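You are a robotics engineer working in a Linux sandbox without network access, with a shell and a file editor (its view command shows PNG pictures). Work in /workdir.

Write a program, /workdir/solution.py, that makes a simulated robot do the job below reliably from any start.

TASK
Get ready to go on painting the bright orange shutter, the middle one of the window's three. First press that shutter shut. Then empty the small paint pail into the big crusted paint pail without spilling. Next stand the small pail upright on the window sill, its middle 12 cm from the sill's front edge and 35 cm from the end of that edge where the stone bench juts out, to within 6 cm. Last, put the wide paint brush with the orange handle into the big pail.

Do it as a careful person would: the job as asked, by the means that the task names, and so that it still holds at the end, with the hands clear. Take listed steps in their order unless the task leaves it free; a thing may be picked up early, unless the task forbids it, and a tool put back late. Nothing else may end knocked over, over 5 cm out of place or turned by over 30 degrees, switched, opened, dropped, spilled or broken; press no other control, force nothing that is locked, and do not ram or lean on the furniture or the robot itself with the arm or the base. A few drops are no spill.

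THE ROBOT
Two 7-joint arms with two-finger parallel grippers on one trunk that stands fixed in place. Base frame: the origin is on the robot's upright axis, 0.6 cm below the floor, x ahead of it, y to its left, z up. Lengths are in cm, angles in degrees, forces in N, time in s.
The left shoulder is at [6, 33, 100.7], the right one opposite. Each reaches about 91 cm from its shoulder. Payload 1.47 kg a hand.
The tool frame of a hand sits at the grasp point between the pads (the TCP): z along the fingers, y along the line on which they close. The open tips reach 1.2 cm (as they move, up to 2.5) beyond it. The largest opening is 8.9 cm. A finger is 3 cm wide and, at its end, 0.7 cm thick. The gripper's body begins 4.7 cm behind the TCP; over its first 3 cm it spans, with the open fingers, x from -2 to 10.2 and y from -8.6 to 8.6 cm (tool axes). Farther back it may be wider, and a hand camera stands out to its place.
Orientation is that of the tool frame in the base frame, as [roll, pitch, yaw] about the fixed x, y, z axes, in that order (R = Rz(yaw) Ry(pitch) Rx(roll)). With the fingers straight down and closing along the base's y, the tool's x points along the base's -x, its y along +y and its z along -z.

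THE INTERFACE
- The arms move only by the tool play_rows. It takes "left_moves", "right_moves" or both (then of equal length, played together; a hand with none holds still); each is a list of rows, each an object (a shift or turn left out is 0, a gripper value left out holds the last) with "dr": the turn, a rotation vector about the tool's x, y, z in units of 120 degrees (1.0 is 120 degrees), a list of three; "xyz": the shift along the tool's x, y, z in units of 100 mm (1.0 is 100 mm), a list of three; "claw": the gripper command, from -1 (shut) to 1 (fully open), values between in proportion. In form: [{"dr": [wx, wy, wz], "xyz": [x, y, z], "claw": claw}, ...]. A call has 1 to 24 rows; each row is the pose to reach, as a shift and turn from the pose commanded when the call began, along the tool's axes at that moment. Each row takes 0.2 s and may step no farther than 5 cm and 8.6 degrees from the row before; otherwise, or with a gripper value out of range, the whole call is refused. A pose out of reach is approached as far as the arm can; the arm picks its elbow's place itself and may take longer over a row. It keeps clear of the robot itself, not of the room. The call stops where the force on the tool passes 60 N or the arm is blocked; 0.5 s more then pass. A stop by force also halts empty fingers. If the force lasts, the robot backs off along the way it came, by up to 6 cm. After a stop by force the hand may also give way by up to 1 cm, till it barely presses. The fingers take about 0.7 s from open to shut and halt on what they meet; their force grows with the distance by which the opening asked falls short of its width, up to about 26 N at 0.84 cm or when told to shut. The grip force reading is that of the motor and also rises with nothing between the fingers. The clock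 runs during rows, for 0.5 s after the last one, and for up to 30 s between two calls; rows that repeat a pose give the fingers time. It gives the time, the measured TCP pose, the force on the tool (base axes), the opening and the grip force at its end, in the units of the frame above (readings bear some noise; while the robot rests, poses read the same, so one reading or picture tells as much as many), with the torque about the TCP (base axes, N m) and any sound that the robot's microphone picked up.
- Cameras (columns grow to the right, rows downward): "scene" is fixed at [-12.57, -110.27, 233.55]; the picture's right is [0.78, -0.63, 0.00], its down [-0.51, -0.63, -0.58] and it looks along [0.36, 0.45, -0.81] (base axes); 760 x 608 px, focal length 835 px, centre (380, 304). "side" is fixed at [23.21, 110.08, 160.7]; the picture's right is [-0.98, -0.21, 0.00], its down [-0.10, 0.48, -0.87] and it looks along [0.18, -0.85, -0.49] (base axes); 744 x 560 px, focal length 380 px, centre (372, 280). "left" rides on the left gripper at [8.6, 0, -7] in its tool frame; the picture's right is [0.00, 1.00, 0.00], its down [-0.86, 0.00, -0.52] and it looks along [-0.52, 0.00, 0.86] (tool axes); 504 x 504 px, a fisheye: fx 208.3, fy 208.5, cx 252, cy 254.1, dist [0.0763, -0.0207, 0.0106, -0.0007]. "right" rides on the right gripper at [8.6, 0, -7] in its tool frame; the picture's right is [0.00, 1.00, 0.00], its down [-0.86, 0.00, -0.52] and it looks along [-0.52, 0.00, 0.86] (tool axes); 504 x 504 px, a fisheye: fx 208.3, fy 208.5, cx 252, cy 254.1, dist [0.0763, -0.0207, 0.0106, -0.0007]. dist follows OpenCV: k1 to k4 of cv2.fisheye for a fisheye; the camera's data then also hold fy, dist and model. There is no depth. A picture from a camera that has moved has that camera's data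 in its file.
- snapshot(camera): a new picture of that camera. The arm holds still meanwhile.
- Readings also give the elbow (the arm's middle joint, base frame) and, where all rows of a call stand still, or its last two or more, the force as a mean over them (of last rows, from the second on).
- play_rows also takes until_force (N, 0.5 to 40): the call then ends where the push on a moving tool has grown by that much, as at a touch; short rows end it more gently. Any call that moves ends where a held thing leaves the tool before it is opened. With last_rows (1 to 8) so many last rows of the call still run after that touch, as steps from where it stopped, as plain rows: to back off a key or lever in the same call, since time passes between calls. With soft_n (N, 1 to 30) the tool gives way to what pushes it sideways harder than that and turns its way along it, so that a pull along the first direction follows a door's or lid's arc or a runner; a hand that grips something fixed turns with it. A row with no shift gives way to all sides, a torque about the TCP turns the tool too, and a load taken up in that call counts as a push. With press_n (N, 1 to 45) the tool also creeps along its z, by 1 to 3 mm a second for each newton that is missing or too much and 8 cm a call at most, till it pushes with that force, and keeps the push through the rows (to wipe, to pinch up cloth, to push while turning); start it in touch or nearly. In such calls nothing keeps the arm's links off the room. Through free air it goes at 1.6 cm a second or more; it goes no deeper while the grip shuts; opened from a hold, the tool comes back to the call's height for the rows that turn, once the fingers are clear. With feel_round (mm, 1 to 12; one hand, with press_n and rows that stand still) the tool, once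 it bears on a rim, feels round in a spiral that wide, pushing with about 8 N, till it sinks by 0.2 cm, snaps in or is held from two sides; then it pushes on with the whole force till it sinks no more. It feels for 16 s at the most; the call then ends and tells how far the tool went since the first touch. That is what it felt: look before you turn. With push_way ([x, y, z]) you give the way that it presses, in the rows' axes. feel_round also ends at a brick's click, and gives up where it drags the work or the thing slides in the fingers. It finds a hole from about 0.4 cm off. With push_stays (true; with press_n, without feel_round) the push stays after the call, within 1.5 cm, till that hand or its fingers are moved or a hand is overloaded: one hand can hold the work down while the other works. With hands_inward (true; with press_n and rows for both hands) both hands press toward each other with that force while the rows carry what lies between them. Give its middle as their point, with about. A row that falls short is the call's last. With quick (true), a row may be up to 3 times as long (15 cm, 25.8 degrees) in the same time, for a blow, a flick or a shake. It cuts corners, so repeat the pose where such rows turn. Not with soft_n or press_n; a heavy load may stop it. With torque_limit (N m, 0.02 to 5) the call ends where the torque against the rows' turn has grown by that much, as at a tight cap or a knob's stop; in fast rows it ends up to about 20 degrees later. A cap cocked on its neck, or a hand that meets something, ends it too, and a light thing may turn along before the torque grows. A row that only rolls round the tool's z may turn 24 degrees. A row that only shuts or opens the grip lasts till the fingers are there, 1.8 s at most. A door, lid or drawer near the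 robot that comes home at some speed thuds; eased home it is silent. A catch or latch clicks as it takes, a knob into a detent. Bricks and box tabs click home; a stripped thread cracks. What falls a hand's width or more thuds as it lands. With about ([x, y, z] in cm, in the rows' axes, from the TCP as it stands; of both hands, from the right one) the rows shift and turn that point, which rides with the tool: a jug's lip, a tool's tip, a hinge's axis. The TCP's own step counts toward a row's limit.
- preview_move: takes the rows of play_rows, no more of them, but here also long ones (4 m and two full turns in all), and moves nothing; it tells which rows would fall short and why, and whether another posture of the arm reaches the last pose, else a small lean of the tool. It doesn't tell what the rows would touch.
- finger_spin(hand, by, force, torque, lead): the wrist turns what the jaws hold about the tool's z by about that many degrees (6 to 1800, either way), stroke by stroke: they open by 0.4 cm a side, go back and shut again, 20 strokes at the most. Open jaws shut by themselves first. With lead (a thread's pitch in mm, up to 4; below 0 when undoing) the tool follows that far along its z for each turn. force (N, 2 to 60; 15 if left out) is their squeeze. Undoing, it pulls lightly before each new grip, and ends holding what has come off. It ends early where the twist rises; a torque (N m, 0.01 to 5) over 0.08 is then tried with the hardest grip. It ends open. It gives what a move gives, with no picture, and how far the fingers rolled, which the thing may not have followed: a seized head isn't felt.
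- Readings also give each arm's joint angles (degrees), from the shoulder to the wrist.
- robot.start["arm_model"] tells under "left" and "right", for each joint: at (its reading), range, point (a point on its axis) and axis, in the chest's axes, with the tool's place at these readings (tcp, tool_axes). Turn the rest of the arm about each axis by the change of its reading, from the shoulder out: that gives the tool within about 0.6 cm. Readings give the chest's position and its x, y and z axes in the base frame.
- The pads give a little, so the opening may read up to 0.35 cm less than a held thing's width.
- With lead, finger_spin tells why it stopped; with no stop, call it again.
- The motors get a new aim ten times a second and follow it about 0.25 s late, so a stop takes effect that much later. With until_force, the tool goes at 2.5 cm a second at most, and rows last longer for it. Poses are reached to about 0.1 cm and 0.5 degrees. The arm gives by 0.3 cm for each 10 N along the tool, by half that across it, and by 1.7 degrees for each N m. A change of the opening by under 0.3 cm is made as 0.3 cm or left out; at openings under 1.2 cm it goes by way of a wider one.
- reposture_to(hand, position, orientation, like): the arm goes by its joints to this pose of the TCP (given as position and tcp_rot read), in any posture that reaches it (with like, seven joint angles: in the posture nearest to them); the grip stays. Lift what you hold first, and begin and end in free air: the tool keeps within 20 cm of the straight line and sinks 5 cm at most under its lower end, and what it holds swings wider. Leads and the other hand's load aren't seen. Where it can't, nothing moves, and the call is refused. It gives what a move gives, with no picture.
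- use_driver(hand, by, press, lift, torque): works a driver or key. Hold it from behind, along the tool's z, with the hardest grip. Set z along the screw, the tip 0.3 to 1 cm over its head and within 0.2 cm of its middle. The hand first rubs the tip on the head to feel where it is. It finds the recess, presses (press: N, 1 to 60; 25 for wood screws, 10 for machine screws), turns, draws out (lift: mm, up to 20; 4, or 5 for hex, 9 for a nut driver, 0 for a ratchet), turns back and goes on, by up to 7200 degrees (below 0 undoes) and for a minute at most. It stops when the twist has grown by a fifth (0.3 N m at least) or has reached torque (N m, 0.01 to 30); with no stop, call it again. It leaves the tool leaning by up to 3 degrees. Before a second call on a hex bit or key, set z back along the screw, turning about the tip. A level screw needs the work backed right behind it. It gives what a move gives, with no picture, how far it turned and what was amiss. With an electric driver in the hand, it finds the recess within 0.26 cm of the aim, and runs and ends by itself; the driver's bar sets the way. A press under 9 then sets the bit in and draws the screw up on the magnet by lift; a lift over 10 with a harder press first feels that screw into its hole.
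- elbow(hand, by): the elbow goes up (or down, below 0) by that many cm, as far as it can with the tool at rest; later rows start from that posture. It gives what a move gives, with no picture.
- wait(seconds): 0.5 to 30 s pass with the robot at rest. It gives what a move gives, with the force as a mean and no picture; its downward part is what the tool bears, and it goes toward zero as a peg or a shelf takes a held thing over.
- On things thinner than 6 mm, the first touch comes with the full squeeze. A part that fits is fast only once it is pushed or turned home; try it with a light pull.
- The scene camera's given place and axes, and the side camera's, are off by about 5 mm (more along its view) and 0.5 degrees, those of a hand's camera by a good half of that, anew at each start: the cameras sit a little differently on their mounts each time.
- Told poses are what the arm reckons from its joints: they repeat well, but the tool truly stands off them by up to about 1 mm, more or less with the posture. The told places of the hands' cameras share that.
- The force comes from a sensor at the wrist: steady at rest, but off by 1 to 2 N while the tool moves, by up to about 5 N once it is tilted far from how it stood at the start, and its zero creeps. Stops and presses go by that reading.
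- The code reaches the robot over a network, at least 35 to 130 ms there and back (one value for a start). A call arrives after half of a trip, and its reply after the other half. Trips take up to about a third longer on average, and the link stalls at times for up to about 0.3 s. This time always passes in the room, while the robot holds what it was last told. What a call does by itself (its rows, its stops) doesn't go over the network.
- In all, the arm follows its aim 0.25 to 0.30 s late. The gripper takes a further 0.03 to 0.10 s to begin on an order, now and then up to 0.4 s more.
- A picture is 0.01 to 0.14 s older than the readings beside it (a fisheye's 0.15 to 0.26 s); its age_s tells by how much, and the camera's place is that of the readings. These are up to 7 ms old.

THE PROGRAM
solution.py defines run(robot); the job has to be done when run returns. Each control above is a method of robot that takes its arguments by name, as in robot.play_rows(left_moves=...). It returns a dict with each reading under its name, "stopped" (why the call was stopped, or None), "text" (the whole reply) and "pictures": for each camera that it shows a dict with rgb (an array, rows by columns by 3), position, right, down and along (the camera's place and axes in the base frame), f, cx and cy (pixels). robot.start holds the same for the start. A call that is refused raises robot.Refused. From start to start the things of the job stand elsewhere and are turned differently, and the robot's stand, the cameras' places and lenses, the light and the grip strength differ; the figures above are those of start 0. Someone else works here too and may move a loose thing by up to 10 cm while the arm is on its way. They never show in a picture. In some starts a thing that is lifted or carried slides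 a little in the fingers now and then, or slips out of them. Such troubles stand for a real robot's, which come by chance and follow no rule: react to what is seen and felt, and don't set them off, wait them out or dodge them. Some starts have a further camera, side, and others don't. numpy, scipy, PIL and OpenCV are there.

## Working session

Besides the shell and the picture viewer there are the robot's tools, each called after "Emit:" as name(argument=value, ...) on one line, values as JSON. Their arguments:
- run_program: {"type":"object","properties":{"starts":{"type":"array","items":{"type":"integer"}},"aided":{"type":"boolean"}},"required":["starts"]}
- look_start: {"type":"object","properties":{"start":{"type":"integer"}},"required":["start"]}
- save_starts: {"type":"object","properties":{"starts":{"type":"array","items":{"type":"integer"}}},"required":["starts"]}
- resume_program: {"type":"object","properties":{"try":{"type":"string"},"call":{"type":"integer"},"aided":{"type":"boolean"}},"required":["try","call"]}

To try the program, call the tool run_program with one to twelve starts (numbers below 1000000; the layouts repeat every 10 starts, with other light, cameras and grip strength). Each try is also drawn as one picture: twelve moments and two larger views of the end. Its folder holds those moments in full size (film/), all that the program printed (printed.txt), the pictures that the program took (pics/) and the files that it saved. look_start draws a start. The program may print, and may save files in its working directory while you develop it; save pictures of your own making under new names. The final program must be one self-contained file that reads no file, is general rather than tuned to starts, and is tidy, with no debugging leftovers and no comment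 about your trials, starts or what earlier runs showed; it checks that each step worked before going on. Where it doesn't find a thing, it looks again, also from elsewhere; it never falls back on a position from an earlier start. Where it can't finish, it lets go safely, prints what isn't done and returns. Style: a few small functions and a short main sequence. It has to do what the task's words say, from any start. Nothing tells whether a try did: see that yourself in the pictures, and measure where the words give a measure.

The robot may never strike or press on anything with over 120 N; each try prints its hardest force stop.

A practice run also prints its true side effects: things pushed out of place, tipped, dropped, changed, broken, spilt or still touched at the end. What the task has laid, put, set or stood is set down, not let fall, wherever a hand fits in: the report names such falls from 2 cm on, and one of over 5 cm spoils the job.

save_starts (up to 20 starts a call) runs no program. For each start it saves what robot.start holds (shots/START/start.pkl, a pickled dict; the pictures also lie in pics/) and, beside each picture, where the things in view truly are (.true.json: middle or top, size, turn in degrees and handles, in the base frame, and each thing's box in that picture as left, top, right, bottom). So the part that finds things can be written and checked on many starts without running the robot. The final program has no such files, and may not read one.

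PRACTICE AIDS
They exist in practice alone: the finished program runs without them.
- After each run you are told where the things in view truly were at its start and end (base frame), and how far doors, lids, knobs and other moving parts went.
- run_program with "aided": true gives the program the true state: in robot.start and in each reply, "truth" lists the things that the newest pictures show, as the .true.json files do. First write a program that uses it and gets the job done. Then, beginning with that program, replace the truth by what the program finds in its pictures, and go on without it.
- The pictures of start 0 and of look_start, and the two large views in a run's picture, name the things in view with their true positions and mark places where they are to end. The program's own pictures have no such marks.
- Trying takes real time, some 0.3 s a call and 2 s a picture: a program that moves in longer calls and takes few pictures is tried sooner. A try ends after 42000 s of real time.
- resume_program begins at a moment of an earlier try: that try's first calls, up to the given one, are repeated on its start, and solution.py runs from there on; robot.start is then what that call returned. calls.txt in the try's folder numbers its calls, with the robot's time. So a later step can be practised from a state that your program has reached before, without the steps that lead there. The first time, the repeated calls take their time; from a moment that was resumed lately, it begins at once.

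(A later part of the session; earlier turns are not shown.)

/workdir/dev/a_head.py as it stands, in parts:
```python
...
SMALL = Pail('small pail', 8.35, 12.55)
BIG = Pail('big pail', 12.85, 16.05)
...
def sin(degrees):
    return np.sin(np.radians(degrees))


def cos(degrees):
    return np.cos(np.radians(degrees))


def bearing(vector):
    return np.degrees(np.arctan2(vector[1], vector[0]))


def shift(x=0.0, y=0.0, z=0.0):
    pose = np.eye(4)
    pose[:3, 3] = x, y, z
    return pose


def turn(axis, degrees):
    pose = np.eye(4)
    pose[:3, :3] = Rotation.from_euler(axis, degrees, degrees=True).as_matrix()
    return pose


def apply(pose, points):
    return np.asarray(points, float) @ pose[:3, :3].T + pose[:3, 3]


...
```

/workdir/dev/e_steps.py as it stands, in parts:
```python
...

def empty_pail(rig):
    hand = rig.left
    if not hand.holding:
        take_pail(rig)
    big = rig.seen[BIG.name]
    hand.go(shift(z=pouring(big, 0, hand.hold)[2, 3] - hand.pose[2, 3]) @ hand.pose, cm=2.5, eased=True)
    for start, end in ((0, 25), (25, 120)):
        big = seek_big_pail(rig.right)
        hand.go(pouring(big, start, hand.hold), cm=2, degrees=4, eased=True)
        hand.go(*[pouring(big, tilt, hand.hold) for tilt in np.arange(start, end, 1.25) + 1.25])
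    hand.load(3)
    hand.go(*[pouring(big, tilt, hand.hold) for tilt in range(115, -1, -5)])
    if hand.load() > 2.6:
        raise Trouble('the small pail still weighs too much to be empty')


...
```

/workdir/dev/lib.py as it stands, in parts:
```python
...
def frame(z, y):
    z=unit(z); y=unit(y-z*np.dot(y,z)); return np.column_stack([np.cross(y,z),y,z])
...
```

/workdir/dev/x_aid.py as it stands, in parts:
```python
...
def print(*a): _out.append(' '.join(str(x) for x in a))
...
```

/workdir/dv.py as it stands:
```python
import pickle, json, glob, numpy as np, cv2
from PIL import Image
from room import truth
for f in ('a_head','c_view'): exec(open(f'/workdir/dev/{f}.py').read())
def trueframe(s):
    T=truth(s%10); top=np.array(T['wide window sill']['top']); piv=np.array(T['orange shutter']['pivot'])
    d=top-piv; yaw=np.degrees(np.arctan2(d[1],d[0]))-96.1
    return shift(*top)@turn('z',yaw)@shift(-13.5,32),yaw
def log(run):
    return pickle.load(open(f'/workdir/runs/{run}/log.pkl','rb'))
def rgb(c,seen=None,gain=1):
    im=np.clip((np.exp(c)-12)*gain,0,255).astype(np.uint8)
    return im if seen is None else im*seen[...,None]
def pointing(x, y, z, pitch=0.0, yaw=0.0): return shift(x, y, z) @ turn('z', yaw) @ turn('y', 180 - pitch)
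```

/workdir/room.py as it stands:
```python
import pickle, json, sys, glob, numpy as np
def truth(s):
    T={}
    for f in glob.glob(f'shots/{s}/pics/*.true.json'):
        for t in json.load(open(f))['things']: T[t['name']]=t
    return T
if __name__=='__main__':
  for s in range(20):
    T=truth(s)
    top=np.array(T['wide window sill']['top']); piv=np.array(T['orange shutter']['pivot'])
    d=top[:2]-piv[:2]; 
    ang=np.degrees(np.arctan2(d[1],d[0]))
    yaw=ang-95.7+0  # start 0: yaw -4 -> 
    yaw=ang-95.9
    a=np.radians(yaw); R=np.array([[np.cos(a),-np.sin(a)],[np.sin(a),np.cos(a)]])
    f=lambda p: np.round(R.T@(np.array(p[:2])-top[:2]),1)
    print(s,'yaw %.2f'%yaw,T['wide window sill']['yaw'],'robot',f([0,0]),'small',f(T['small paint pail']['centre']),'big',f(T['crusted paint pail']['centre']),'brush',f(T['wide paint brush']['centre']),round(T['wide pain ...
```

Emit:
run_program(starts=[0,2,3,5,6,7,8,9], aided=true)

```text
start 0: the program ran to its end; ended at 137 s after 81 calls; force stops 0; side effects: none; picture: runs/008_start0/film.png
truly, at the start (base frame, cm): orange shutter middle [60.7, -79.3, 129.8], turned to 13.0 degrees (shut 0.0, open 100.0); small paint pail middle [57.2, 27.8, 78.9], turned 40.0 degrees; crusted paint pail middle [55.2, -4.1, 80.7], turned 85.0 degrees; wide window sill top [58.0, 34.4, 72.6], turned -94.0 degrees; wide paint brush middle [42.9, -72.6, 73.5], turned 24.0 degrees
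truly, at the end (base frame, cm): orange shutter middle [64.9, -79.5, 129.8], turned to -0.0 degrees (shut 0.0, open 100.0); small paint pail middle [56.5, 31.6, 78.9], turned 38.0 degrees; crusted paint pail middle [55.2, -4.1, 80.7], turned 85.0 degrees; wide window sill top [58.0, 34.4, 72.6], turned -94.0 degrees; wide paint brush middle [53.1, -6.3, 82.2], turned 44.0 degrees; bristles middle [60.0, 0.5, 75.1], turned to -1.1 degrees (shut 0.0, open 28.0); water spray bottle trigger middle [68.2, 56.7, 90.7], turned to -0.0 degrees (shut 0.0, open 20.0); dull red shutter foot bolt middle [66.7, -21.8, 78.4], slid to 2.5 (shut 2.5, open 0.0); water spray bottle middle [65.2, 55.9, 83.9], turned -164.0 degrees; dull red shutter middle [68.2, -37.5, 129.7], turned to 0.0 degrees (shut 0.0, open 100.0)
truly, parts that move: orange shutter turns from 0 (shut) to 100 (open) degrees: 13 at the start, -0 to 13 on the way, -0 at the end; orange shutter foot bolt slides from 25 (shut) to 0 (open) mm: 0 at the start, 0 to 0 on the way, 0 at the end; bristles turns from 0 (shut) to 28 (open) degrees: 0.2 at the start, -1.1 to 0.3 on the way, -1.1 at the end; brown shutter foot bolt slides from 25 (shut) to 0 (open) mm: 0 at the start, 0 to 0 on the way, 0 at the end; dull red shutter turns from 0 (shut) to 100 (open) degrees: 0 at the start, 0 to 0 on the way, 0 at the end; water spray bottle trigger turns from 0 (shut) to 20 (open) degrees: -0 at the start, -0 to -0 on the way, -0 at the end; dull red shutter foot bolt slides from 25 (shut) to 0 (open) mm: 25 at the start, 25 to 25 on the way, 25 at the end

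start 2: the program ran to its end; ended at 148 s after 81 calls; force stops 0; side effects: none; picture: runs/008_start2/film.png
truly, at the start (base frame, cm): orange shutter middle [67.3, -74.2, 128.9], turned to 13.0 degrees (shut 0.0, open 100.0); small paint pail middle [57.0, 25.0, 77.9], turned 81.0 degrees; crusted paint pail middle [51.5, -4.6, 79.7], turned -87.0 degrees; wide window sill top [50.7, 38.3, 71.6], turned -87.0 degrees; wide paint brush middle [48.7, -69.8, 72.5], turned 31.0 degrees
truly, at the end (base frame, cm): orange shutter middle [71.4, -73.9, 128.9], turned to -0.0 degrees (shut 0.0, open 100.0); small paint pail middle [49.3, 35.2, 77.9], turned 111.0 degrees; crusted paint pail middle [51.5, -4.6, 79.7], turned -87.0 degrees; wide window sill top [50.7, 38.3, 71.6], turned -87.0 degrees; wide paint brush middle [49.7, -6.9, 81.1], turned 51.0 degrees; bristles middle [55.7, 0.6, 73.9], turned to -1.4 degrees (shut 0.0, open 28.0); dull red shutter foot bolt middle [66.2, -16.4, 77.4], slid to 2.5 (shut 2.5, open 0.0); water spray bottle trigger middle [58.1, 61.7, 89.7], turned to -0.0 degrees (shut 0.0, open 20.0); water spray bottle middle [55.3, 60.5, 82.9], turned -157.0 degrees; dull red shutter middle [69.6, -31.8, 128.7], turned to 0.0 degrees (shut 0.0, open 100.0)
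truly, parts that move: orange shutter turns from 0 (shut) to 100 (open) degrees: 13 at the start, -0 to 13 on the way, -0 at the end; water spray bottle trigger turns from 0 (shut) to 20 (open) degrees: -0 at the start, -0 to -0 on the way, -0 at the end; orange shutter foot bolt slides from 25 (shut) to 0 (open) mm: 0 at the start, 0 to 0 on the way, 0 at the end; bristles turns from 0 (shut) to 28 (open) degrees: 0.2 at the start, -1.5 to 0.3 on the way, -1.4 at the end; brown shutter foot bolt slides from 25 (shut) to 0 (open) mm: 0 at the start, 0 to 0 on the way, 0 at the end; dull red shutter turns from 0 (shut) to 100 (open) degrees: 0 at the start, 0 to 0 on the way, 0 at the end; dull red shutter foot bolt slides from 25 (shut) to 0 (open) mm: 25 at the start, 25 to 25 on the way, 25 at the end

start 3: the program ran to its end; ended at 147 s after 82 calls; force stops 0; side effects: none; picture: runs/008_start3/film.png
truly, at the start (base frame, cm): orange shutter middle [59.4, -81.9, 128.5], turned to 13.0 degrees (shut 0.0, open 100.0); small paint pail middle [58.7, 20.3, 77.6], turned 155.0 degrees; crusted paint pail middle [50.7, -15.4, 79.3], turned -12.0 degrees; wide window sill top [55.3, 31.8, 71.3], turned -94.0 degrees; wide paint brush middle [41.5, -75.4, 72.1], turned 24.0 degrees; dull red shutter middle [66.3, -39.9, 128.4], turned to 0.0 degrees (shut 0.0, open 100.0)
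truly, at the end (base frame, cm): orange shutter middle [63.6, -82.0, 128.5], turned to -0.0 degrees (shut 0.0, open 100.0); small paint pail middle [54.2, 28.8, 77.6], turned 140.0 degrees; crusted paint pail middle [50.7, -15.4, 79.3], turned -12.0 degrees; wide window sill top [55.3, 31.8, 71.3], turned -94.0 degrees; wide paint brush middle [48.5, -17.6, 80.8], turned 46.0 degrees; dull red shutter foot bolt middle [64.6, -24.3, 77.1], slid to 2.5 (shut 2.5, open 0.0); water spray bottle trigger middle [65.1, 54.2, 89.3], turned to -0.0 degrees (shut 0.0, open 20.0); water spray bottle middle [62.2, 53.4, 82.5], turned -164.0 degrees; dull red shutter middle [66.3, -39.9, 128.4], turned to 0.0 degrees (shut 0.0, open 100.0)
truly, parts that move: orange shutter turns from 0 (shut) to 100 (open) degrees: 13 at the start, -0 to 13 on the way, -0 at the end; dull red shutter turns from 0 (shut) to 100 (open) degrees: 0 at the start, 0 to 0 on the way, 0 at the end; orange shutter foot bolt slides from 25 (shut) to 0 (open) mm: 0 at the start, 0 to 0 on the way, 0 at the end; bristles turns from 0 (shut) to 28 (open) degrees: 0.2 at the start, -4.4 to 0.3 on the way, -1.8 at the end; brown shutter foot bolt slides from 25 (shut) to 0 (open) mm: 0 at the start, 0 to 0 on the way, 0 at the end; water spray bottle trigger turns from 0 (shut) to 20 (open) degrees: -0 at the start, -0 to -0 on the way, -0 at the end; dull red shutter foot bolt slides from 25 (shut) to 0 (open) mm: 25 at the start, 25 to 25 on the way, 25 at the end

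start 5: the program ran to its end; ended at 140 s after 81 calls; force stops 0; side effects: none; picture: runs/008_start5/film.png
truly, at the start (base frame, cm): orange shutter middle [71.9, -69.6, 128.2], turned to 13.0 degrees (shut 0.0, open 100.0); small paint pail middle [56.0, 30.2, 77.3], turned 142.0 degrees; crusted paint pail middle [55.3, -5.0, 79.0], turned -175.0 degrees; wide window sill top [50.3, 42.0, 71.0], turned -85.0 degrees; wide paint brush middle [53.2, -66.0, 71.8], turned 33.0 degrees
truly, at the end (base frame, cm): orange shutter middle [76.1, -69.1, 128.2], turned to -0.0 degrees (shut 0.0, open 100.0); small paint pail middle [49.4, 38.9, 77.3], turned 155.0 degrees; crusted paint pail middle [55.3, -5.0, 79.0], turned -175.0 degrees; wide window sill top [50.3, 42.0, 71.0], turned -85.0 degrees; wide paint brush middle [53.6, -7.5, 80.6], turned 54.0 degrees; bristles middle [59.2, 0.4, 73.4], turned to -1.4 degrees (shut 0.0, open 28.0); water spray bottle trigger middle [56.6, 65.7, 89.0], turned to -0.0 degrees (shut 0.0, open 20.0); water spray bottle middle [53.8, 64.4, 82.2], turned -155.0 degrees; dull red shutter middle [72.3, -27.1, 128.1], turned to 0.0 degrees (shut 0.0, open 100.0)
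truly, parts that move: orange shutter turns from 0 (shut) to 100 (open) degrees: 13 at the start, -0 to 13 on the way, -0 at the end; water spray bottle trigger turns from 0 (shut) to 20 (open) degrees: -0 at the start, -0 to -0 on the way, -0 at the end; orange shutter foot bolt slides from 25 (shut) to 0 (open) mm: 0 at the start, 0 to 0 on the way, 0 at the end; bristles turns from 0 (shut) to 28 (open) degrees: 0.2 at the start, -1.5 to 0.3 on the way, -1.4 at the end; brown shutter foot bolt slides from 25 (shut) to 0 (open) mm: 0 at the start, 0 to 0 on the way, 0 at the end; dull red shutter turns from 0 (shut) to 100 (open) degrees: 0 at the start, 0 to 0 on the way, 0 at the end; dull red shutter foot bolt slides from 25 (shut) to 0 (open) mm: 25 at the start, 25 to 25 on the way, 25 at the end

start 6: the program ran to its end; ended at 145 s after 79 calls; force stops 0; side effects: none; picture: runs/008_start6/film.png
truly, at the start (base frame, cm): orange shutter middle [60.7, -59.6, 128.5], turned to 13.0 degrees (shut 0.0, open 100.0); small paint pail middle [38.7, 39.6, 77.5], turned 52.0 degrees; crusted paint pail middle [46.1, 12.0, 79.3], turned -178.0 degrees; wide window sill top [42.4, 52.7, 71.3], turned -87.0 degrees; wide paint brush middle [42.1, -55.4, 72.1], turned 31.0 degrees
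truly, at the end (base frame, cm): orange shutter middle [64.9, -59.2, 128.5], turned to -0.0 degrees (shut 0.0, open 100.0); small paint pail middle [41.2, 49.7, 77.5], turned 97.0 degrees; crusted paint pail middle [46.1, 12.0, 79.3], turned -178.0 degrees; wide window sill top [42.4, 52.7, 71.3], turned -87.0 degrees; wide paint brush middle [44.2, 9.7, 81.0], turned 53.0 degrees; bristles middle [50.0, 17.5, 73.9], turned to -1.3 degrees (shut 0.0, open 28.0); dull red shutter foot bolt middle [58.7, -1.8, 77.1], slid to 2.5 (shut 2.5, open 0.0); water spray bottle trigger middle [49.4, 76.2, 89.3], turned to -0.0 degrees (shut 0.0, open 20.0); water spray bottle middle [46.6, 74.9, 82.5], turned -157.0 degrees; dull red shutter middle [62.3, -17.1, 128.3], turned to 0.0 degrees (shut 0.0, open 100.0)
truly, parts that move: orange shutter turns from 0 (shut) to 100 (open) degrees: 13 at the start, -0 to 13 on the way, -0 at the end; orange shutter foot bolt slides from 25 (shut) to 0 (open) mm: 0 at the start, 0 to 0 on the way, 0 at the end; bristles turns from 0 (shut) to 28 (open) degrees: 0.2 at the start, -1.3 to 0.3 on the way, -1.3 at the end; brown shutter foot bolt slides from 25 (shut) to 0 (open) mm: 0 at the start, 0 to 0 on the way, 0 at the end; dull red shutter turns from 0 (shut) to 100 (open) degrees: 0 at the start, 0 to 0 on the way, 0 at the end; water spray bottle trigger turns from 0 (shut) to 20 (open) degrees: -0 at the start, -0 to -0 on the way, -0 at the end; dull red shutter foot bolt slides from 25 (shut) to 0 (open) mm: 25 at the start, 25 to 25 on the way, 25 at the end

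start 7: the program ran to its end; ended at 148 s after 81 calls; force stops 0; side effects: none; picture: runs/008_start7/film.png
truly, at the start (base frame, cm): orange shutter middle [74.8, -67.3, 130.0], turned to 13.0 degrees (shut 0.0, open 100.0); small paint pail middle [59.5, 32.8, 79.1], turned 127.0 degrees; crusted paint pail middle [53.6, -4.5, 80.9], turned 1.0 degrees; wide window sill top [53.1, 44.3, 72.8], turned -85.0 degrees; wide paint brush middle [56.0, -63.7, 73.7], turned 33.0 degrees
truly, at the end (base frame, cm): orange shutter middle [78.9, -66.8, 130.0], turned to -0.0 degrees (shut 0.0, open 100.0); small paint pail middle [52.1, 41.2, 79.1], turned 140.0 degrees; crusted paint pail middle [53.6, -4.5, 80.9], turned 1.0 degrees; wide window sill top [53.1, 44.3, 72.8], turned -85.0 degrees; wide paint brush middle [52.0, -7.0, 82.6], turned 58.0 degrees; water spray bottle trigger middle [59.3, 68.0, 90.9], turned to -0.0 degrees (shut 0.0, open 20.0); bristles middle [57.2, 1.2, 75.5], turned to -1.4 degrees (shut 0.0, open 28.0); dull red shutter foot bolt middle [71.0, -9.6, 78.6], slid to 2.5 (shut 2.5, open 0.0); water spray bottle middle [56.5, 66.7, 84.1], turned -155.0 degrees; dull red shutter middle [75.1, -24.8, 129.9], turned to 0.0 degrees (shut 0.0, open 100.0)
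truly, parts that move: orange shutter turns from 0 (shut) to 100 (open) degrees: 13 at the start, -0 to 13 on the way, -0 at the end; orange shutter foot bolt slides from 25 (shut) to 0 (open) mm: 0 at the start, 0 to 0 on the way, 0 at the end; bristles turns from 0 (shut) to 28 (open) degrees: 0.2 at the start, -1.9 to 0.3 on the way, -1.4 at the end; brown shutter foot bolt slides from 25 (shut) to 0 (open) mm: 0 at the start, 0 to 0 on the way, 0 at the end; dull red shutter turns from 0 (shut) to 100 (open) degrees: 0 at the start, 0 to 0 on the way, 0 at the end; water spray bottle trigger turns from 0 (shut) to 20 (open) degrees: -0 at the start, -0 to -0 on the way, -0 at the end; dull red shutter foot bolt slides from 25 (shut) to 0 (open) mm: 25 at the start, 25 to 25 on the way, 25 at the end

start 8: the program ran to its end; ended at 111 s after 67 calls; force stops 0; side effects: none; picture: runs/008_start8/film.png
truly, at the start (base frame, cm): orange shutter middle [46.8, -62.3, 128.8], turned to 13.0 degrees (shut 0.0, open 100.0); small paint pail middle [45.2, 44.2, 77.9], turned -6.0 degrees; crusted paint pail middle [39.9, 12.5, 79.6], turned -101.0 degrees; wide window sill top [46.5, 51.4, 71.6], turned -96.0 degrees; wide paint brush middle [29.0, -55.3, 72.4], turned 22.0 degrees; dull red shutter middle [55.1, -20.6, 128.7], turned to 0.0 degrees (shut 0.0, open 100.0)
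truly, at the end (base frame, cm): orange shutter middle [50.9, -62.6, 128.8], turned to -0.0 degrees (shut 0.0, open 100.0); small paint pail middle [44.8, 49.1, 77.9], turned -6.0 degrees; crusted paint pail middle [39.9, 12.5, 79.6], turned -101.0 degrees; wide window sill top [46.5, 51.4, 71.6], turned -96.0 degrees; wide paint brush middle [31.7, -60.5, 72.4], turned 36.0 degrees; bristles middle [41.4, -53.3, 72.5], turned to 0.2 degrees (shut 0.0, open 28.0); plaster chip middle [40.1, -66.8, 71.7], turned 81.0 degrees; plaster chip middle [35.5, -70.5, 71.8], turned -56.0 degrees; plaster chip middle [40.9, -67.7, 71.7], turned -5.0 degrees; plaster chip middle [43.8, -67.0, 72.2], turned 54.0 degrees; plaster chip middle [43.8, -67.1, 71.9], turned -16.0 degrees; plaster chip middle [41.9, -69.1, 71.8], turned -36.0 degrees; plaster chip middle [27.7, -35.9, 71.7], turned -96.0 degrees; plaster chip middle [41.5, -70.6, 71.7], turned 37.0 degrees; plaster chip middle [43.2, -70.4, 71.7], turned 10.0 degrees; plaster chip middle [40.1, -37.9, 71.8], turned -66.0 degrees
truly, parts that move: orange shutter turns from 0 (shut) to 100 (open) degrees: 13 at the start, -0 to 13 on the way, -0 at the end; dull red shutter turns from 0 (shut) to 100 (open) degrees: 0 at the start, 0 to 0 on the way, 0 at the end; orange shutter foot bolt slides from 25 (shut) to 0 (open) mm: 0 at the start, 0 to 0 on the way, 0 at the end; brown shutter foot bolt slides from 25 (shut) to 0 (open) mm: 0 at the start, 0 to 0 on the way, 0 at the end; bristles turns from 0 (shut) to 28 (open) degrees: 0.2 at the start, 0.2 to 0.2 on the way, 0.2 at the end; water spray bottle trigger turns from 0 (shut) to 20 (open) degrees: -0 at the start, -0 to -0 on the way, -0 at the end; dull red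 shutter foot bolt slides from 25 (shut) to 0 (open) mm: 25 at the start, 25 to 25 on the way, 25 at the end
TROUBLE the fingers missed the brush's handle
 106.3 put_brush/take_brush/meets r [6.3, -140.0, 4.9] F [0.1, -0.4, 0.3] w 5.49 q [-42, 5, -23, 156, 74, 46, -153]  
 108.9 put_brush/take_brush/meets r [6.3, -140.0, 2.7] F [0.1, -0.5, 0.6] w 5.49 q [-42, 11, -22, 155, 80, 46, -159] stopped in row 10 (right hand): the force on the tool changed by as much as was asked; the 
 109.7 put_brush/take_brush r [6.3, -140.0, 2.8] F [0.0, -0.3, 0.0] w 5.49 q [-42, 11, -22, 155, 79, 46, -159]  
 111.1 put_brush/take_brush/grip r [6.3, -140.0, 2.8] F [-0.95, 0.28, 2.14] w 0.0 q [-42, 11, -22, 155, 79, 46, -159]

start 9: the program ran to its end; ended at 147 s after 82 calls; force stops 0; side effects: none; picture: runs/008_start9/film.png
truly, at the start (base frame, cm): orange shutter middle [60.6, -81.1, 129.5], turned to 13.0 degrees (shut 0.0, open 100.0); small paint pail middle [54.8, 22.1, 78.5], turned 85.0 degrees; crusted paint pail middle [51.1, -7.1, 80.3], turned -143.0 degrees; wide window sill top [49.4, 32.0, 72.3], turned -90.0 degrees; wide paint brush middle [42.3, -75.8, 73.1], turned 28.0 degrees; dull red shutter middle [64.9, -38.8, 129.3], turned to 0.0 degrees (shut 0.0, open 100.0)
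truly, at the end (base frame, cm): orange shutter middle [64.8, -81.0, 129.5], turned to -0.0 degrees (shut 0.0, open 100.0); small paint pail middle [48.0, 29.0, 78.5], turned 142.0 degrees; crusted paint pail middle [51.1, -7.1, 80.3], turned -143.0 degrees; wide window sill top [49.4, 32.0, 72.3], turned -90.0 degrees; wide paint brush middle [49.2, -9.5, 81.7], turned 50.0 degrees; bristles middle [55.4, -2.1, 74.6], turned to -1.5 degrees (shut 0.0, open 28.0); dull red shutter foot bolt middle [62.2, -23.3, 78.1], slid to 2.5 (shut 2.5, open 0.0); water spray bottle trigger middle [57.8, 55.0, 90.3], turned to -0.0 degrees (shut 0.0, open 20.0); water spray bottle middle [54.9, 54.0, 83.5], turned -160.0 degrees; dull red shutter middle [64.9, -38.8, 129.3], turned to 0.0 degrees (shut 0.0, open 100.0)
truly, parts that move: orange shutter turns from 0 (shut) to 100 (open) degrees: 13 at the start, -0 to 13 on the way, -0 at the end; dull red shutter turns from 0 (shut) to 100 (open) degrees: 0 at the start, 0 to 0 on the way, 0 at the end; water spray bottle trigger turns from 0 (shut) to 20 (open) degrees: -0 at the start, -0 to -0 on the way, -0 at the end; orange shutter foot bolt slides from 25 (shut) to 0 (open) mm: 0 at the start, 0 to 0 on the way, 0 at the end; bristles turns from 0 (shut) to 28 (open) degrees: 0.2 at the start, -1.6 to 0.3 on the way, -1.5 at the end; brown shutter foot bolt slides from 25 (shut) to 0 (open) mm: 0 at the start, 0 to 0 on the way, 0 at the end; dull red shutter foot bolt slides from 25 (shut) to 0 (open) mm: 25 at the start, 25 to 25 on the way, 25 at the end
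```

```bash
cd /workdir && tail -9 runs/008_start8/trace.txt | cut -c1-170; echo; for s in 0 2 3 5 6 7 8 9; do echo "== $s"; grep -E "preview|take_pail/grip|/load|brush/grip" runs/008_start$s/trace.txt | cut -c1-110 | awk '{$1="";print}' | sed -E 's/ q \[.*//; s/empty_pail//; s/put_brush//' | tr '\n' '|' ; echo; done; python3 - <<'E'
import re,numpy as np,glob
rg=np.array([[-175.0, 175.0], [-116.0, 118.0], [-175.0, 175.0], [-3.0, 181.0], [-175.0, 175.0], [-95.0, 178.0], [-175.0, 175.0]])
for f in sorted(glob.glob('runs/008*/trace.txt')):
    w={}
    for l in open(f):
        m=re.search(r'^ *[\d.]+ (\S*) ([lr]) .* q (\[.*?\])',l)
        if m:
            q=np.array(eval(m.group(3))); mg=np.minimum(q-rg[:,0],rg[:,1]-q); k=m.group(2)
            if mg.min()<w.get(k,(99,))[0]: w[k]=(int(mg.min()),int(mg.argmin()+1),m.group(1))
    print(f,w)
E
```

```text
  96.6 stand_pail/seek_small_pail l [4.0, -34.9, 30.1] F [-0.2, 0.5, -0.4] w 4.65 q [-5, -39, -24, 144, -8, 60, -28]  
 100.2 put_brush/take_brush/seek_brush r [4.9, -145.4, 28.1] F [0.4, 0.0, 0.5] w 8.88 q [-65, -35, 1, 148, 23, 58, -69]  
 102.0 put_brush/take_brush r [6.4, -140.2, 10.8] F [0.4, -0.5, -0.2] w 5.49 q [-44, -10, -22, 160, 59, 45, -136]  
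 103.2 put_brush/take_brush/load r [6.4, -140.2, 10.8] F [0.13, -0.37, 0.07] w 5.49 q [-44, -11, -22, 160, 59, 44, -136]  
   moved wide paint brush [   6.5 -139.9    0.8] -> [   9.7 -144.8    0.8] 0 36.0
 106.3 put_brush/take_brush/meets r [6.3, -140.0, 4.9] F [0.1, -0.4, 0.3] w 5.49 q [-42, 5, -23, 156, 74, 46, -153]  
 108.9 put_brush/take_brush/meets r [6.3, -140.0, 2.7] F [0.1, -0.5, 0.6] w 5.49 q [-42, 11, -22, 155, 80, 46, -159] stopped in row 10 (right hand): the force on the tool
 109.7 put_brush/take_brush r [6.3, -140.0, 2.8] F [0.0, -0.3, 0.0] w 5.49 q [-42, 11, -22, 155, 79, 46, -159]  
 111.1 put_brush/take_brush/grip r [6.3, -140.0, 2.8] F [-0.95, 0.28, 2.14] w 0.0 q [-42, 11, -22, 155, 79, 46, -159]  

== 0
 /take_pail/load l [9.7, -47.8, 19.5] F [-0.23, 0.04, -0.01] w 4.6| /take_pail/grip l [11.4, -45.6, 9.8] F [0.04, 0.01, 0.26] w 1.12| /take_pail/load l [11.5, -45.6, 12.8] F [-0.27, 0.3, -8.18] w 1.12| /load l [11.6, -65.6, 33.8] F [0.25, -0.4, -1.06] w 1.12| /load l [10.8, -73.5, 29.4] F [-0.32, -0.02, -1.56] w 1.12| /take_brush/load r [5.7, -140.3, 10.8] F [-0.16, -0.81, -1.76] w 5.49| /take_brush/grip r [5.8, -140.3, 2.6] F [-0.17, -1.06, -1.28] w 1.96| /take_brush/load r [5.7, -140.3, 6.6] F [-0.12, -1.13, -2.65] w 1.96| /grip r [12.0, -72.6, 13.5] F [-0.29, -0.06, -0.17] w 4.2| /grip r [11.9, -72.8, 32.7] F [-0.31, -0.1, -0.2] w 8.88|
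== 2
 /take_pail/load l [12.1, -52.2, 19.5] F [-0.04, 0.46, 0.06] w 4.64| /take_pail/grip l [14.1, -50.7, 9.8] F [-0.4, 0.31, 0.94] w 1.12| /take_pail/load l [14.2, -50.7, 12.8] F [-0.53, 0.24, -8.05] w 1.12| /load l [11.4, -69.9, 33.7] F [0.49, 0.59, -0.46] w 1.15| /load l [10.6, -77.7, 29.4] F [-0.28, 0.35, -0.9] w 1.15| /take_brush/load r [5.6, -140.4, 10.7] F [-0.23, -0.41, -0.27] w 5.47| /take_brush/grip r [5.7, -140.4, 2.7] F [-0.15, -0.43, -0.17] w 1.95| /take_brush/load r [5.7, -140.4, 6.6] F [-0.39, -0.53, -1.22] w 1.95| /grip r [10.6, -77.0, 13.6] F [-0.36, -0.22, -0.3] w 4.19| /grip r [10.4, -77.1, 32.6] F [-0.33, -0.28, -0.13] w 8.83|
== 3
 /take_pail/load l [13.1, -52.1, 19.3] F [0.37, 0.12, 0.07] w 4.64| /take_pail/grip l [15.9, -50.1, 9.8] F [0.35, 0.53, 0.55] w 1.16| /take_pail/load l [15.9, -50.3, 12.9] F [0.29, 0.23, -7.65] w 1.16| /load l [11.8, -74.5, 33.8] F [-1.67, 1.26, 0.77] w 1.33| /load l [10.0, -82.2, 29.5] F [0.44, 0.02, -1.12] w 1.33| /take_brush/load r [5.8, -140.4, 10.8] F [-0.6, 0.09, 1.05] w 5.47| /take_brush/grip r [5.7, -140.4, 2.7] F [-0.61, 0.0, 1.14] w 1.96| /take_brush/load r [5.7, -140.4, 6.6] F [-0.7, 0.11, 0.09] w 1.96| /grip r [10.2, -81.4, 13.7] F [-0.27, -0.1, 0.3] w 4.17| /grip r [10.1, -81.6, 32.7] F [-0.28, -0.16, 0.21] w 8.87|
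== 5
 /take_pail/load l [12.2, -52.0, 19.4] F [0.53, 0.3, -0.18] w 4.65| /take_pail/grip l [14.6, -50.6, 9.8] F [-0.35, 0.26, 0.09] w 1.12| /take_pail/load l [14.7, -50.5, 12.9] F [0.4, 0.38, -8.69] w 1.12| /load l [11.7, -74.2, 33.8] F [1.47, -2.34, -2.02] w 1.12| /load l [10.7, -82.1, 29.5] F [0.29, 0.02, -1.19] w 1.12| /take_brush/load r [5.7, -140.4, 10.8] F [-1.81, -0.42, 2.71] w 5.49| /take_brush/grip r [5.7, -140.3, 2.7] F [-1.38, -0.26, 3.87] w 1.96| /take_brush/load r [5.7, -140.3, 6.6] F [-1.61, -0.32, 2.21] w 1.96| /grip r [12.3, -81.3, 13.6] F [-0.14, 0.29, 0.43] w 4.2| /grip r [12.2, -81.6, 32.7] F [-0.05, 0.22, 0.58] w 8.85|
== 6
 /take_pail/load l [0.6, -49.7, 19.5] F [0.4, -0.57, -0.09] w 4.64| /take_pail/grip l [2.8, -48.5, 9.8] F [-0.09, -0.3, 0.27] w 1.12| /take_pail/load l [2.7, -48.5, 12.8] F [0.35, -0.77, -9.94] w 1.12| /load l [11.5, -67.9, 33.8] F [2.07, 3.03, 1.18] w 1.2| /load l [10.7, -75.7, 29.4] F [-0.12, -0.37, -1.22] w 1.2| /take_brush/load r [6.1, -140.1, 10.9] F [0.58, -0.6, -0.07] w 5.55| /take_brush/grip r [6.0, -140.2, 2.7] F [0.67, -1.4, 0.89] w 1.96| /take_brush/load r [6.0, -140.2, 6.6] F [0.36, -0.53, -1.2] w 1.96| /grip r [13.2, -74.6, 13.4] F [0.03, -0.23, -0.43] w 4.2| /grip r [13.7, -74.0, 32.5] F [0.13, -0.2, -0.4] w 8.88|
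== 7
 /take_pail/load l [13.4, -52.1, 19.5] F [-0.14, 0.16, 0.14] w 4.64| /take_pail/grip l [15.3, -50.3, 9.8] F [-0.48, -0.59, 0.63] w 1.0| /take_pail/load l [15.3, -50.2, 12.9] F [-0.16, 0.23, -9.46] w 1.0| /load l [8.6, -75.6, 33.8] F [-0.05, -0.21, -0.79] w 1.09| /load l [7.8, -83.5, 29.4] F [-0.13, -0.04, -0.99] w 1.09| /take_brush/load r [5.5, -140.4, 10.6] F [-0.4, 0.09, -0.07] w 5.47| /take_brush/grip r [5.5, -140.3, 2.6] F [-0.27, 0.38, 0.96] w 2.45| /take_brush/load r [5.5, -140.3, 6.6] F [-0.02, -0.14, -0.71] w 2.45| /grip r [7.8, -82.8, 16.7] F [-0.27, -0.39, -0.21] w 4.23| /grip r [7.6, -83.0, 35.7] F [-0.16, -0.19, 0.08] w 8.87|
== 8
 /take_pail/load l [10.3, -48.6, 19.6] F [-0.05, 0.42, 0.46] w 4.59| /take_pail/grip l [11.1, -46.2, 9.8] F [-0.35, 0.21, 0.9] w 1.09| /take_pail/load l [11.1, -46.3, 12.8] F [-0.17, 0.59, -8.4] w 1.09| /load l [9.8, -66.3, 33.7] F [-2.18, 0.67, -4.96] w 1.12| /load l [8.9, -74.2, 29.4] F [0.04, 0.28, -1.0] w 1.15| /take_brush/load r [6.4, -140.2, 10.8] F [0.13, -0.37, 0.07] w 5.49| /take_brush/grip r [6.3, -140.0, 2.8] F [-0.95, 0.28, 2.14] w 0.0|
== 9
 /take_pail/load l [9.4, -43.8, 19.5] F [0.08, 0.0, 0.0] w 4.59| /take_pail/grip l [12.0, -43.9, 9.8] F [0.61, 0.65, 0.25] w 1.12| /take_pail/load l [11.9, -43.8, 12.7] F [0.09, 0.1, -7.68] w 1.12| /load l [11.5, -66.1, 33.7] F [0.31, -0.24, -1.25] w 1.15| /load l [10.8, -73.9, 29.4] F [0.0, 0.22, -1.13] w 1.15| /take_brush/load r [5.7, -140.3, 10.7] F [0.42, -1.22, 1.12] w 5.49| /take_brush/grip r [5.7, -140.3, 2.6] F [0.33, -1.45, 1.37] w 1.95| /take_brush/load r [5.7, -140.3, 6.5] F [0.39, -1.01, -0.04] w 1.95| /grip r [13.5, -73.1, 13.6] F [-0.09, -0.09, 0.2] w 4.15| /grip r [13.4, -73.3, 32.7] F [-0.07, -0.38, 0.15] w 8.87|
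runs/008_start0/trace.txt {'l': (29, 7, ''), 'r': (29, 7, 'put_brush/take_brush/meets')}
runs/008_start2/trace.txt {'l': (29, 7, ''), 'r': (31, 7, 'put_brush/take_brush/meets')}
runs/008_start3/trace.txt {'l': (16, 2, 'empty_pail'), 'r': (29, 7, 'put_brush/take_brush/meets')}
runs/008_start5/trace.txt {'l': (29, 7, ''), 'r': (31, 7, 'put_brush/take_brush/meets')}
runs/008_start6/trace.txt {'l': (3, 4, 'empty_pail/take_pail/meets'), 'r': (20, 7, 'put_brush/take_brush/meets')}
runs/008_start7/trace.txt {'l': (29, 7, ''), 'r': (33, 7, 'put_brush/take_brush/meets')}
runs/008_start8/trace.txt {'l': (27, 4, 'stand_pail/grip'), 'r': (16, 7, 'put_brush/take_brush/meets')}
runs/008_start9/trace.txt {'l': (29, 7, ''), 'r': (31, 7, 'unfold_arms')}
```

```bash
cd /workdir && cat > dev/c_view.py <<'E'


# ---------------------------------------------------------------- pictures

class View:
    """A picture with its camera, placed in the working frame. Colours are logarithms, so shade drops out."""

    def __init__(self, picture, frame, in_the_way=()):
        self.picture = picture
        camera = np.eye(4)
        camera[:3] = np.column_stack([picture[key] for key in ('right', 'down', 'along', 'position')])
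        self.to_camera = np.linalg.inv(camera) @ frame
        self.colour = np.log(cv2.GaussianBlur(np.float32(picture['rgb']), (0, 0), 0.7) + 12)
        self.clear = np.ones(self.colour.shape[:2], np.uint8)
        for corners in in_the_way:
            outline = np.int32(np.column_stack(self.project(corners)[:2]))
            cv2.fillConvexPoly(self.clear, cv2.convexHull(outline), 0)

    def project(self, points):
        """Column and row of each point, and whether it lies in the lens's free field."""
        lens = self.picture
        x, y, z = np.moveaxis(apply(self.to_camera, points), -1, 0)
        if lens.get('model') == 'fisheye':
            off_axis = np.hypot(x, y) + 1e-9
            angle = np.arctan2(off_axis, z)
            scale = angle * np.polyval([*lens['dist'][::-1], 1], angle ** 2) / off_axis
            in_field = (angle < 1.08) & (y * scale < 0.62)
        else:
            scale, in_field = 1 / np.maximum(z, 1), z > 1
        return lens['cx'] + lens['f'] * x * scale, lens['cy'] + lens.get('fy', lens['f']) * y * scale, in_field

    def sample(self, points):
        """The colour at each point, and whether it is seen."""
        *where, in_field = self.project(points)
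        where = [np.float32(along).reshape(len(along), -1) for along in where]
        colour = cv2.remap(self.colour, *where, cv2.INTER_LINEAR, borderMode=cv2.BORDER_REPLICATE)
        clear = cv2.remap(self.clear, *where, cv2.INTER_NEAREST)
        return colour.reshape(points.shape), in_field & (clear.reshape(in_field.shape) > 0)


def grid(xs, ys, z=0.0):
    x, y = np.meshgrid(xs, ys, indexing='ij')
    return np.stack([x, y, np.full(x.shape, z)], -1)
E
cat >> dv.py <<'E'
def tool(r,h,F): return np.linalg.inv(F)@shift(*r[h+'_position'])@turn('xyz',r[h+'_tcp_rot'])
FINGER=np.array([[x,y,z] for x in (-1.8,1.8) for y,z in ((-0.2,2.5),(1.3,2.5),(1.6,-0.5),(5,-3),(5,-5),(-0.2,-5))])
def mkview(e,F):
    (h,p),=e[1].items(); r=e[3]
    if h not in('left','right'): return View(p,F)
    T=tool(r,h,F); w=r[h+'_grip_width']/2
    return View(p,F,[apply(T,(FINGER+[0,w,0])*[1,s,1]) for s in(-1,1)])
def runs(pat='0*'):
    import os
    for f in sorted(glob.glob(f'/workdir/runs/{pat}/log.pkl')):
        n=f.split('/')[-2]
        if int(n[:3])<7: continue
        L,s=log(n); T=L[-1][2]
        if T:
            top=np.array(T['wide window sill']['top']); piv=np.array(T['orange shutter']['pivot'])
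            F=shift(*top)@turn('z',trueframe(int(n.split('start')[1]))[1])@shift(-13.5,32)
        else: F=None
        yield n,L,s,F
def tile(ims,cols,out='v/m.png'):
    h=max(i.shape[0] for i in ims)+2; w=max(i.shape[1] for i in ims)+2
    W=np.zeros((-(-len(ims)//cols)*h,cols*w,3),np.uint8)
    for k,i in enumerate(ims): W[k//cols*h:k//cols*h+i.shape[0],k%cols*w:k%cols*w+i.shape[1]]=i if i.ndim==3 else i[...,None]
    Image.fromarray(W).save(out)
def grey(a,lo,hi): return np.uint8(np.clip((a-lo)/(hi-lo),0,1)*255)
E
cat > v1.py <<'E'
from dv import *
def agreement(views, points, cm):
    (a,sa),(b,sb)=[v.sample(points) for v in views]
    a,b=[ndimage.gaussian_filter(c[...,1],0.45/cm,order=(0,1))/cm for c in (a,b)]
    both=ndimage.binary_erosion(sa&sb,iterations=2)
    a,b=a*both,b*both
    blur=lambda v: ndimage.gaussian_filter(v,1.5/cm)
    return 2*blur(a*b)/(blur(a*a+b*b)+2e-4)
ims=[]
for n,L,s,F in runs():
    V=[mkview(e,np.eye(4)) for e in L[:2]]
    zs=np.arange(62,82,0.5); sc=[(np.clip(agreement(V,grid(np.arange(20,90,.5),np.arange(5,80,.5),z),.5),0,1)**4).sum() for z in zs]
    k=np.argmax(sc); a,b,c=sc[k-1:k+2]; z=zs[k]+0.25*(a-c)/(a-2*b+c)
    print(n,round(z-F[2,3],2),np.round(sc[k-4:k+5]),round(np.median(sc)))
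    V=[mkview(e,F) for e in L[:2]]; P=grid(np.arange(40,-40,-.4),np.arange(25,-80,-.4),z-F[2,3])
    ims+=[rgb(*V[0].sample(P),1.2),grey(agreement(V,P,.4),0,1)]
tile(ims,6)
E
python3 v1.py
```

```text
007_start1 -0.68 [ 328.  564. 1073. 1677. 1763. 1221.  661.  396.  294.] 231
007_start4 -1.12 [ 459.  681.  982. 1260. 1335. 1125.  848.  654.  555.] 602
008_start0 -0.49 [221. 248. 355. 613. 804. 728. 520. 354. 316.] 183
008_start2 -0.64 [ 212.  367.  620. 1020. 1228.  939.  495.  249.  160.] 151
008_start3 -0.37 [ 209.  313.  578. 1018. 1189.  887.  547.  381.  327.] 208
008_start5 -0.79 [ 213.  255.  431.  887. 1390. 1344.  825.  417.  261.] 204
008_start6 -0.24 [194. 231. 292. 398. 475. 428. 347. 286. 241.] 247
008_start7 -0.67 [ 145.  168.  330.  856. 1456. 1274.  594.  236.  147.] 166
008_start8 -1.0 [449. 511. 647. 829. 937. 889. 769. 674. 630.] 618
008_start9 -0.12 [ 185.  239.  440.  984. 1575. 1471.  929.  566.  418.] 270
```

View /workdir/v/m.png

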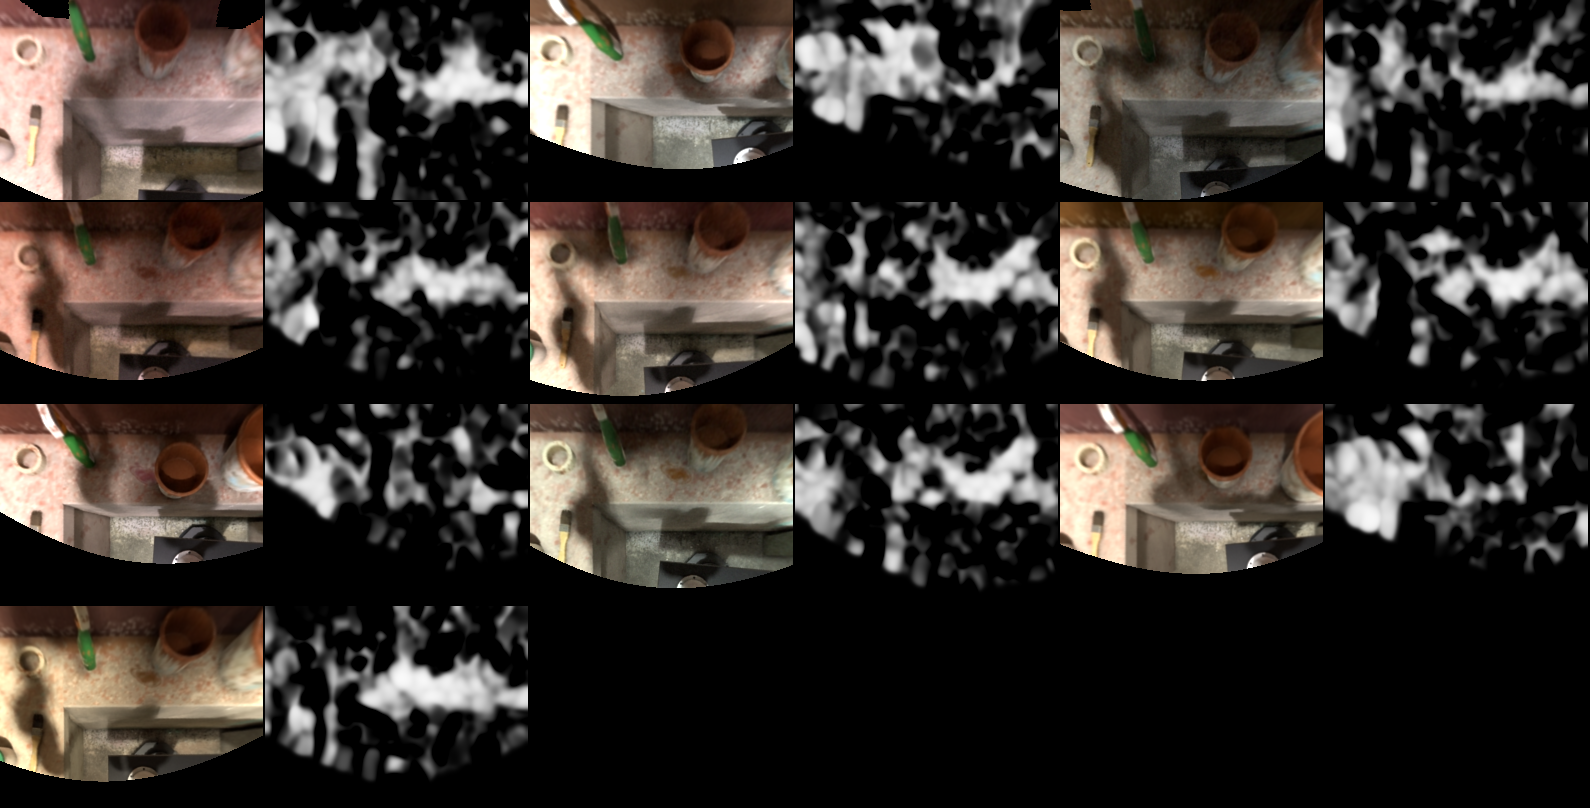

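```bash
cd /workdir && cat > v2.py <<'E'
from dv import *
ims=[]
for n,L,s,F in list(runs())[:10:2]:
    for k,p,nm in ((1,SMALL,'small paint pail'),(5,SMALL,'small paint pail'),(7,SMALL,'small paint pail'),(1,BIG,'crusted paint pail'),(9,BIG,'crusted paint pail'),(-2,BIG,'crusted paint pail')):
        e=L[k]; v=mkview(e,F); c=apply(np.linalg.inv(F),e[2][nm]['centre']); a=np.linspace(1.45,-1.45,130)*p.radius
        C,seen=v.sample(grid(c[0]+a,c[1]+a,p.height-0.3)); im=rgb(C,seen,1.5)
        for t in range(0,360,30): im[int(65+65/1.45*cos(t)),int(65+65/1.45*sin(t))]=(0,255,255)
        ims+=[im,grey((C[...,0]-C[...,2])*seen,0,1.4)]
tile(ims,12)
E
python3 v2.py
```

```text
(no output)
```

View /workdir/v/m.png

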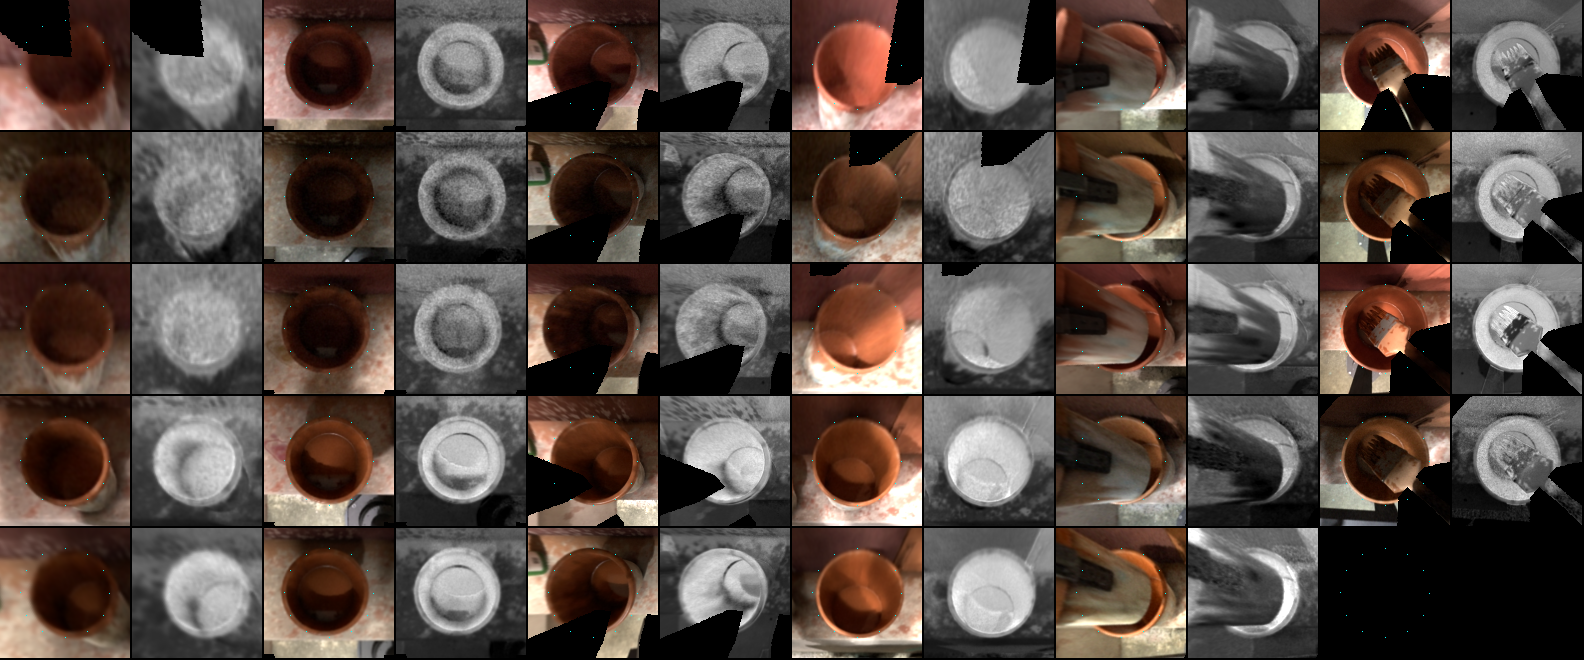

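```bash
cd /workdir && cat > v3.py <<'E'
from dv import *
ims=[]; ims2=[]
for n,L,s,F in list(runs())[:10]:
    for e in L:
        if e[0].endswith('seek_brush'):
            v=mkview(e,F); t=e[2]['wide paint brush']; c=apply(np.linalg.inv(F),t['centre']); B=shift(c[0],c[1])@turn('z',t['yaw']-bearing(F[:2,0]))
            C,seen=v.sample(apply(B,grid(np.arange(17,-13,-.125),np.arange(4.8,-4.8,-.125),1.3)))
            ims+=[rgb(C,seen,1.2),grey((C[...,0]-C[...,2])*seen,0,1.2),grey((C[...,1]-C[...,2])*seen,-0.1,0.6),grey((C[...,1]-C[...,2]-0.3*(C[...,0]-C[...,1]))*seen,-0.15,0.4)]
    e=L[2]; v=mkview(e,F)
    C,seen=v.sample(grid(np.arange(60,0,-.4),np.arange(-95,-200,-.4),0))
    ims2+=[rgb(C,seen,1.2),grey((C[...,0]-C[...,2])*seen,0,1.4)]
tile(ims,20); tile(ims2,6,'v/n.png')
E
python3 v3.py
```

```text
(no output)
```

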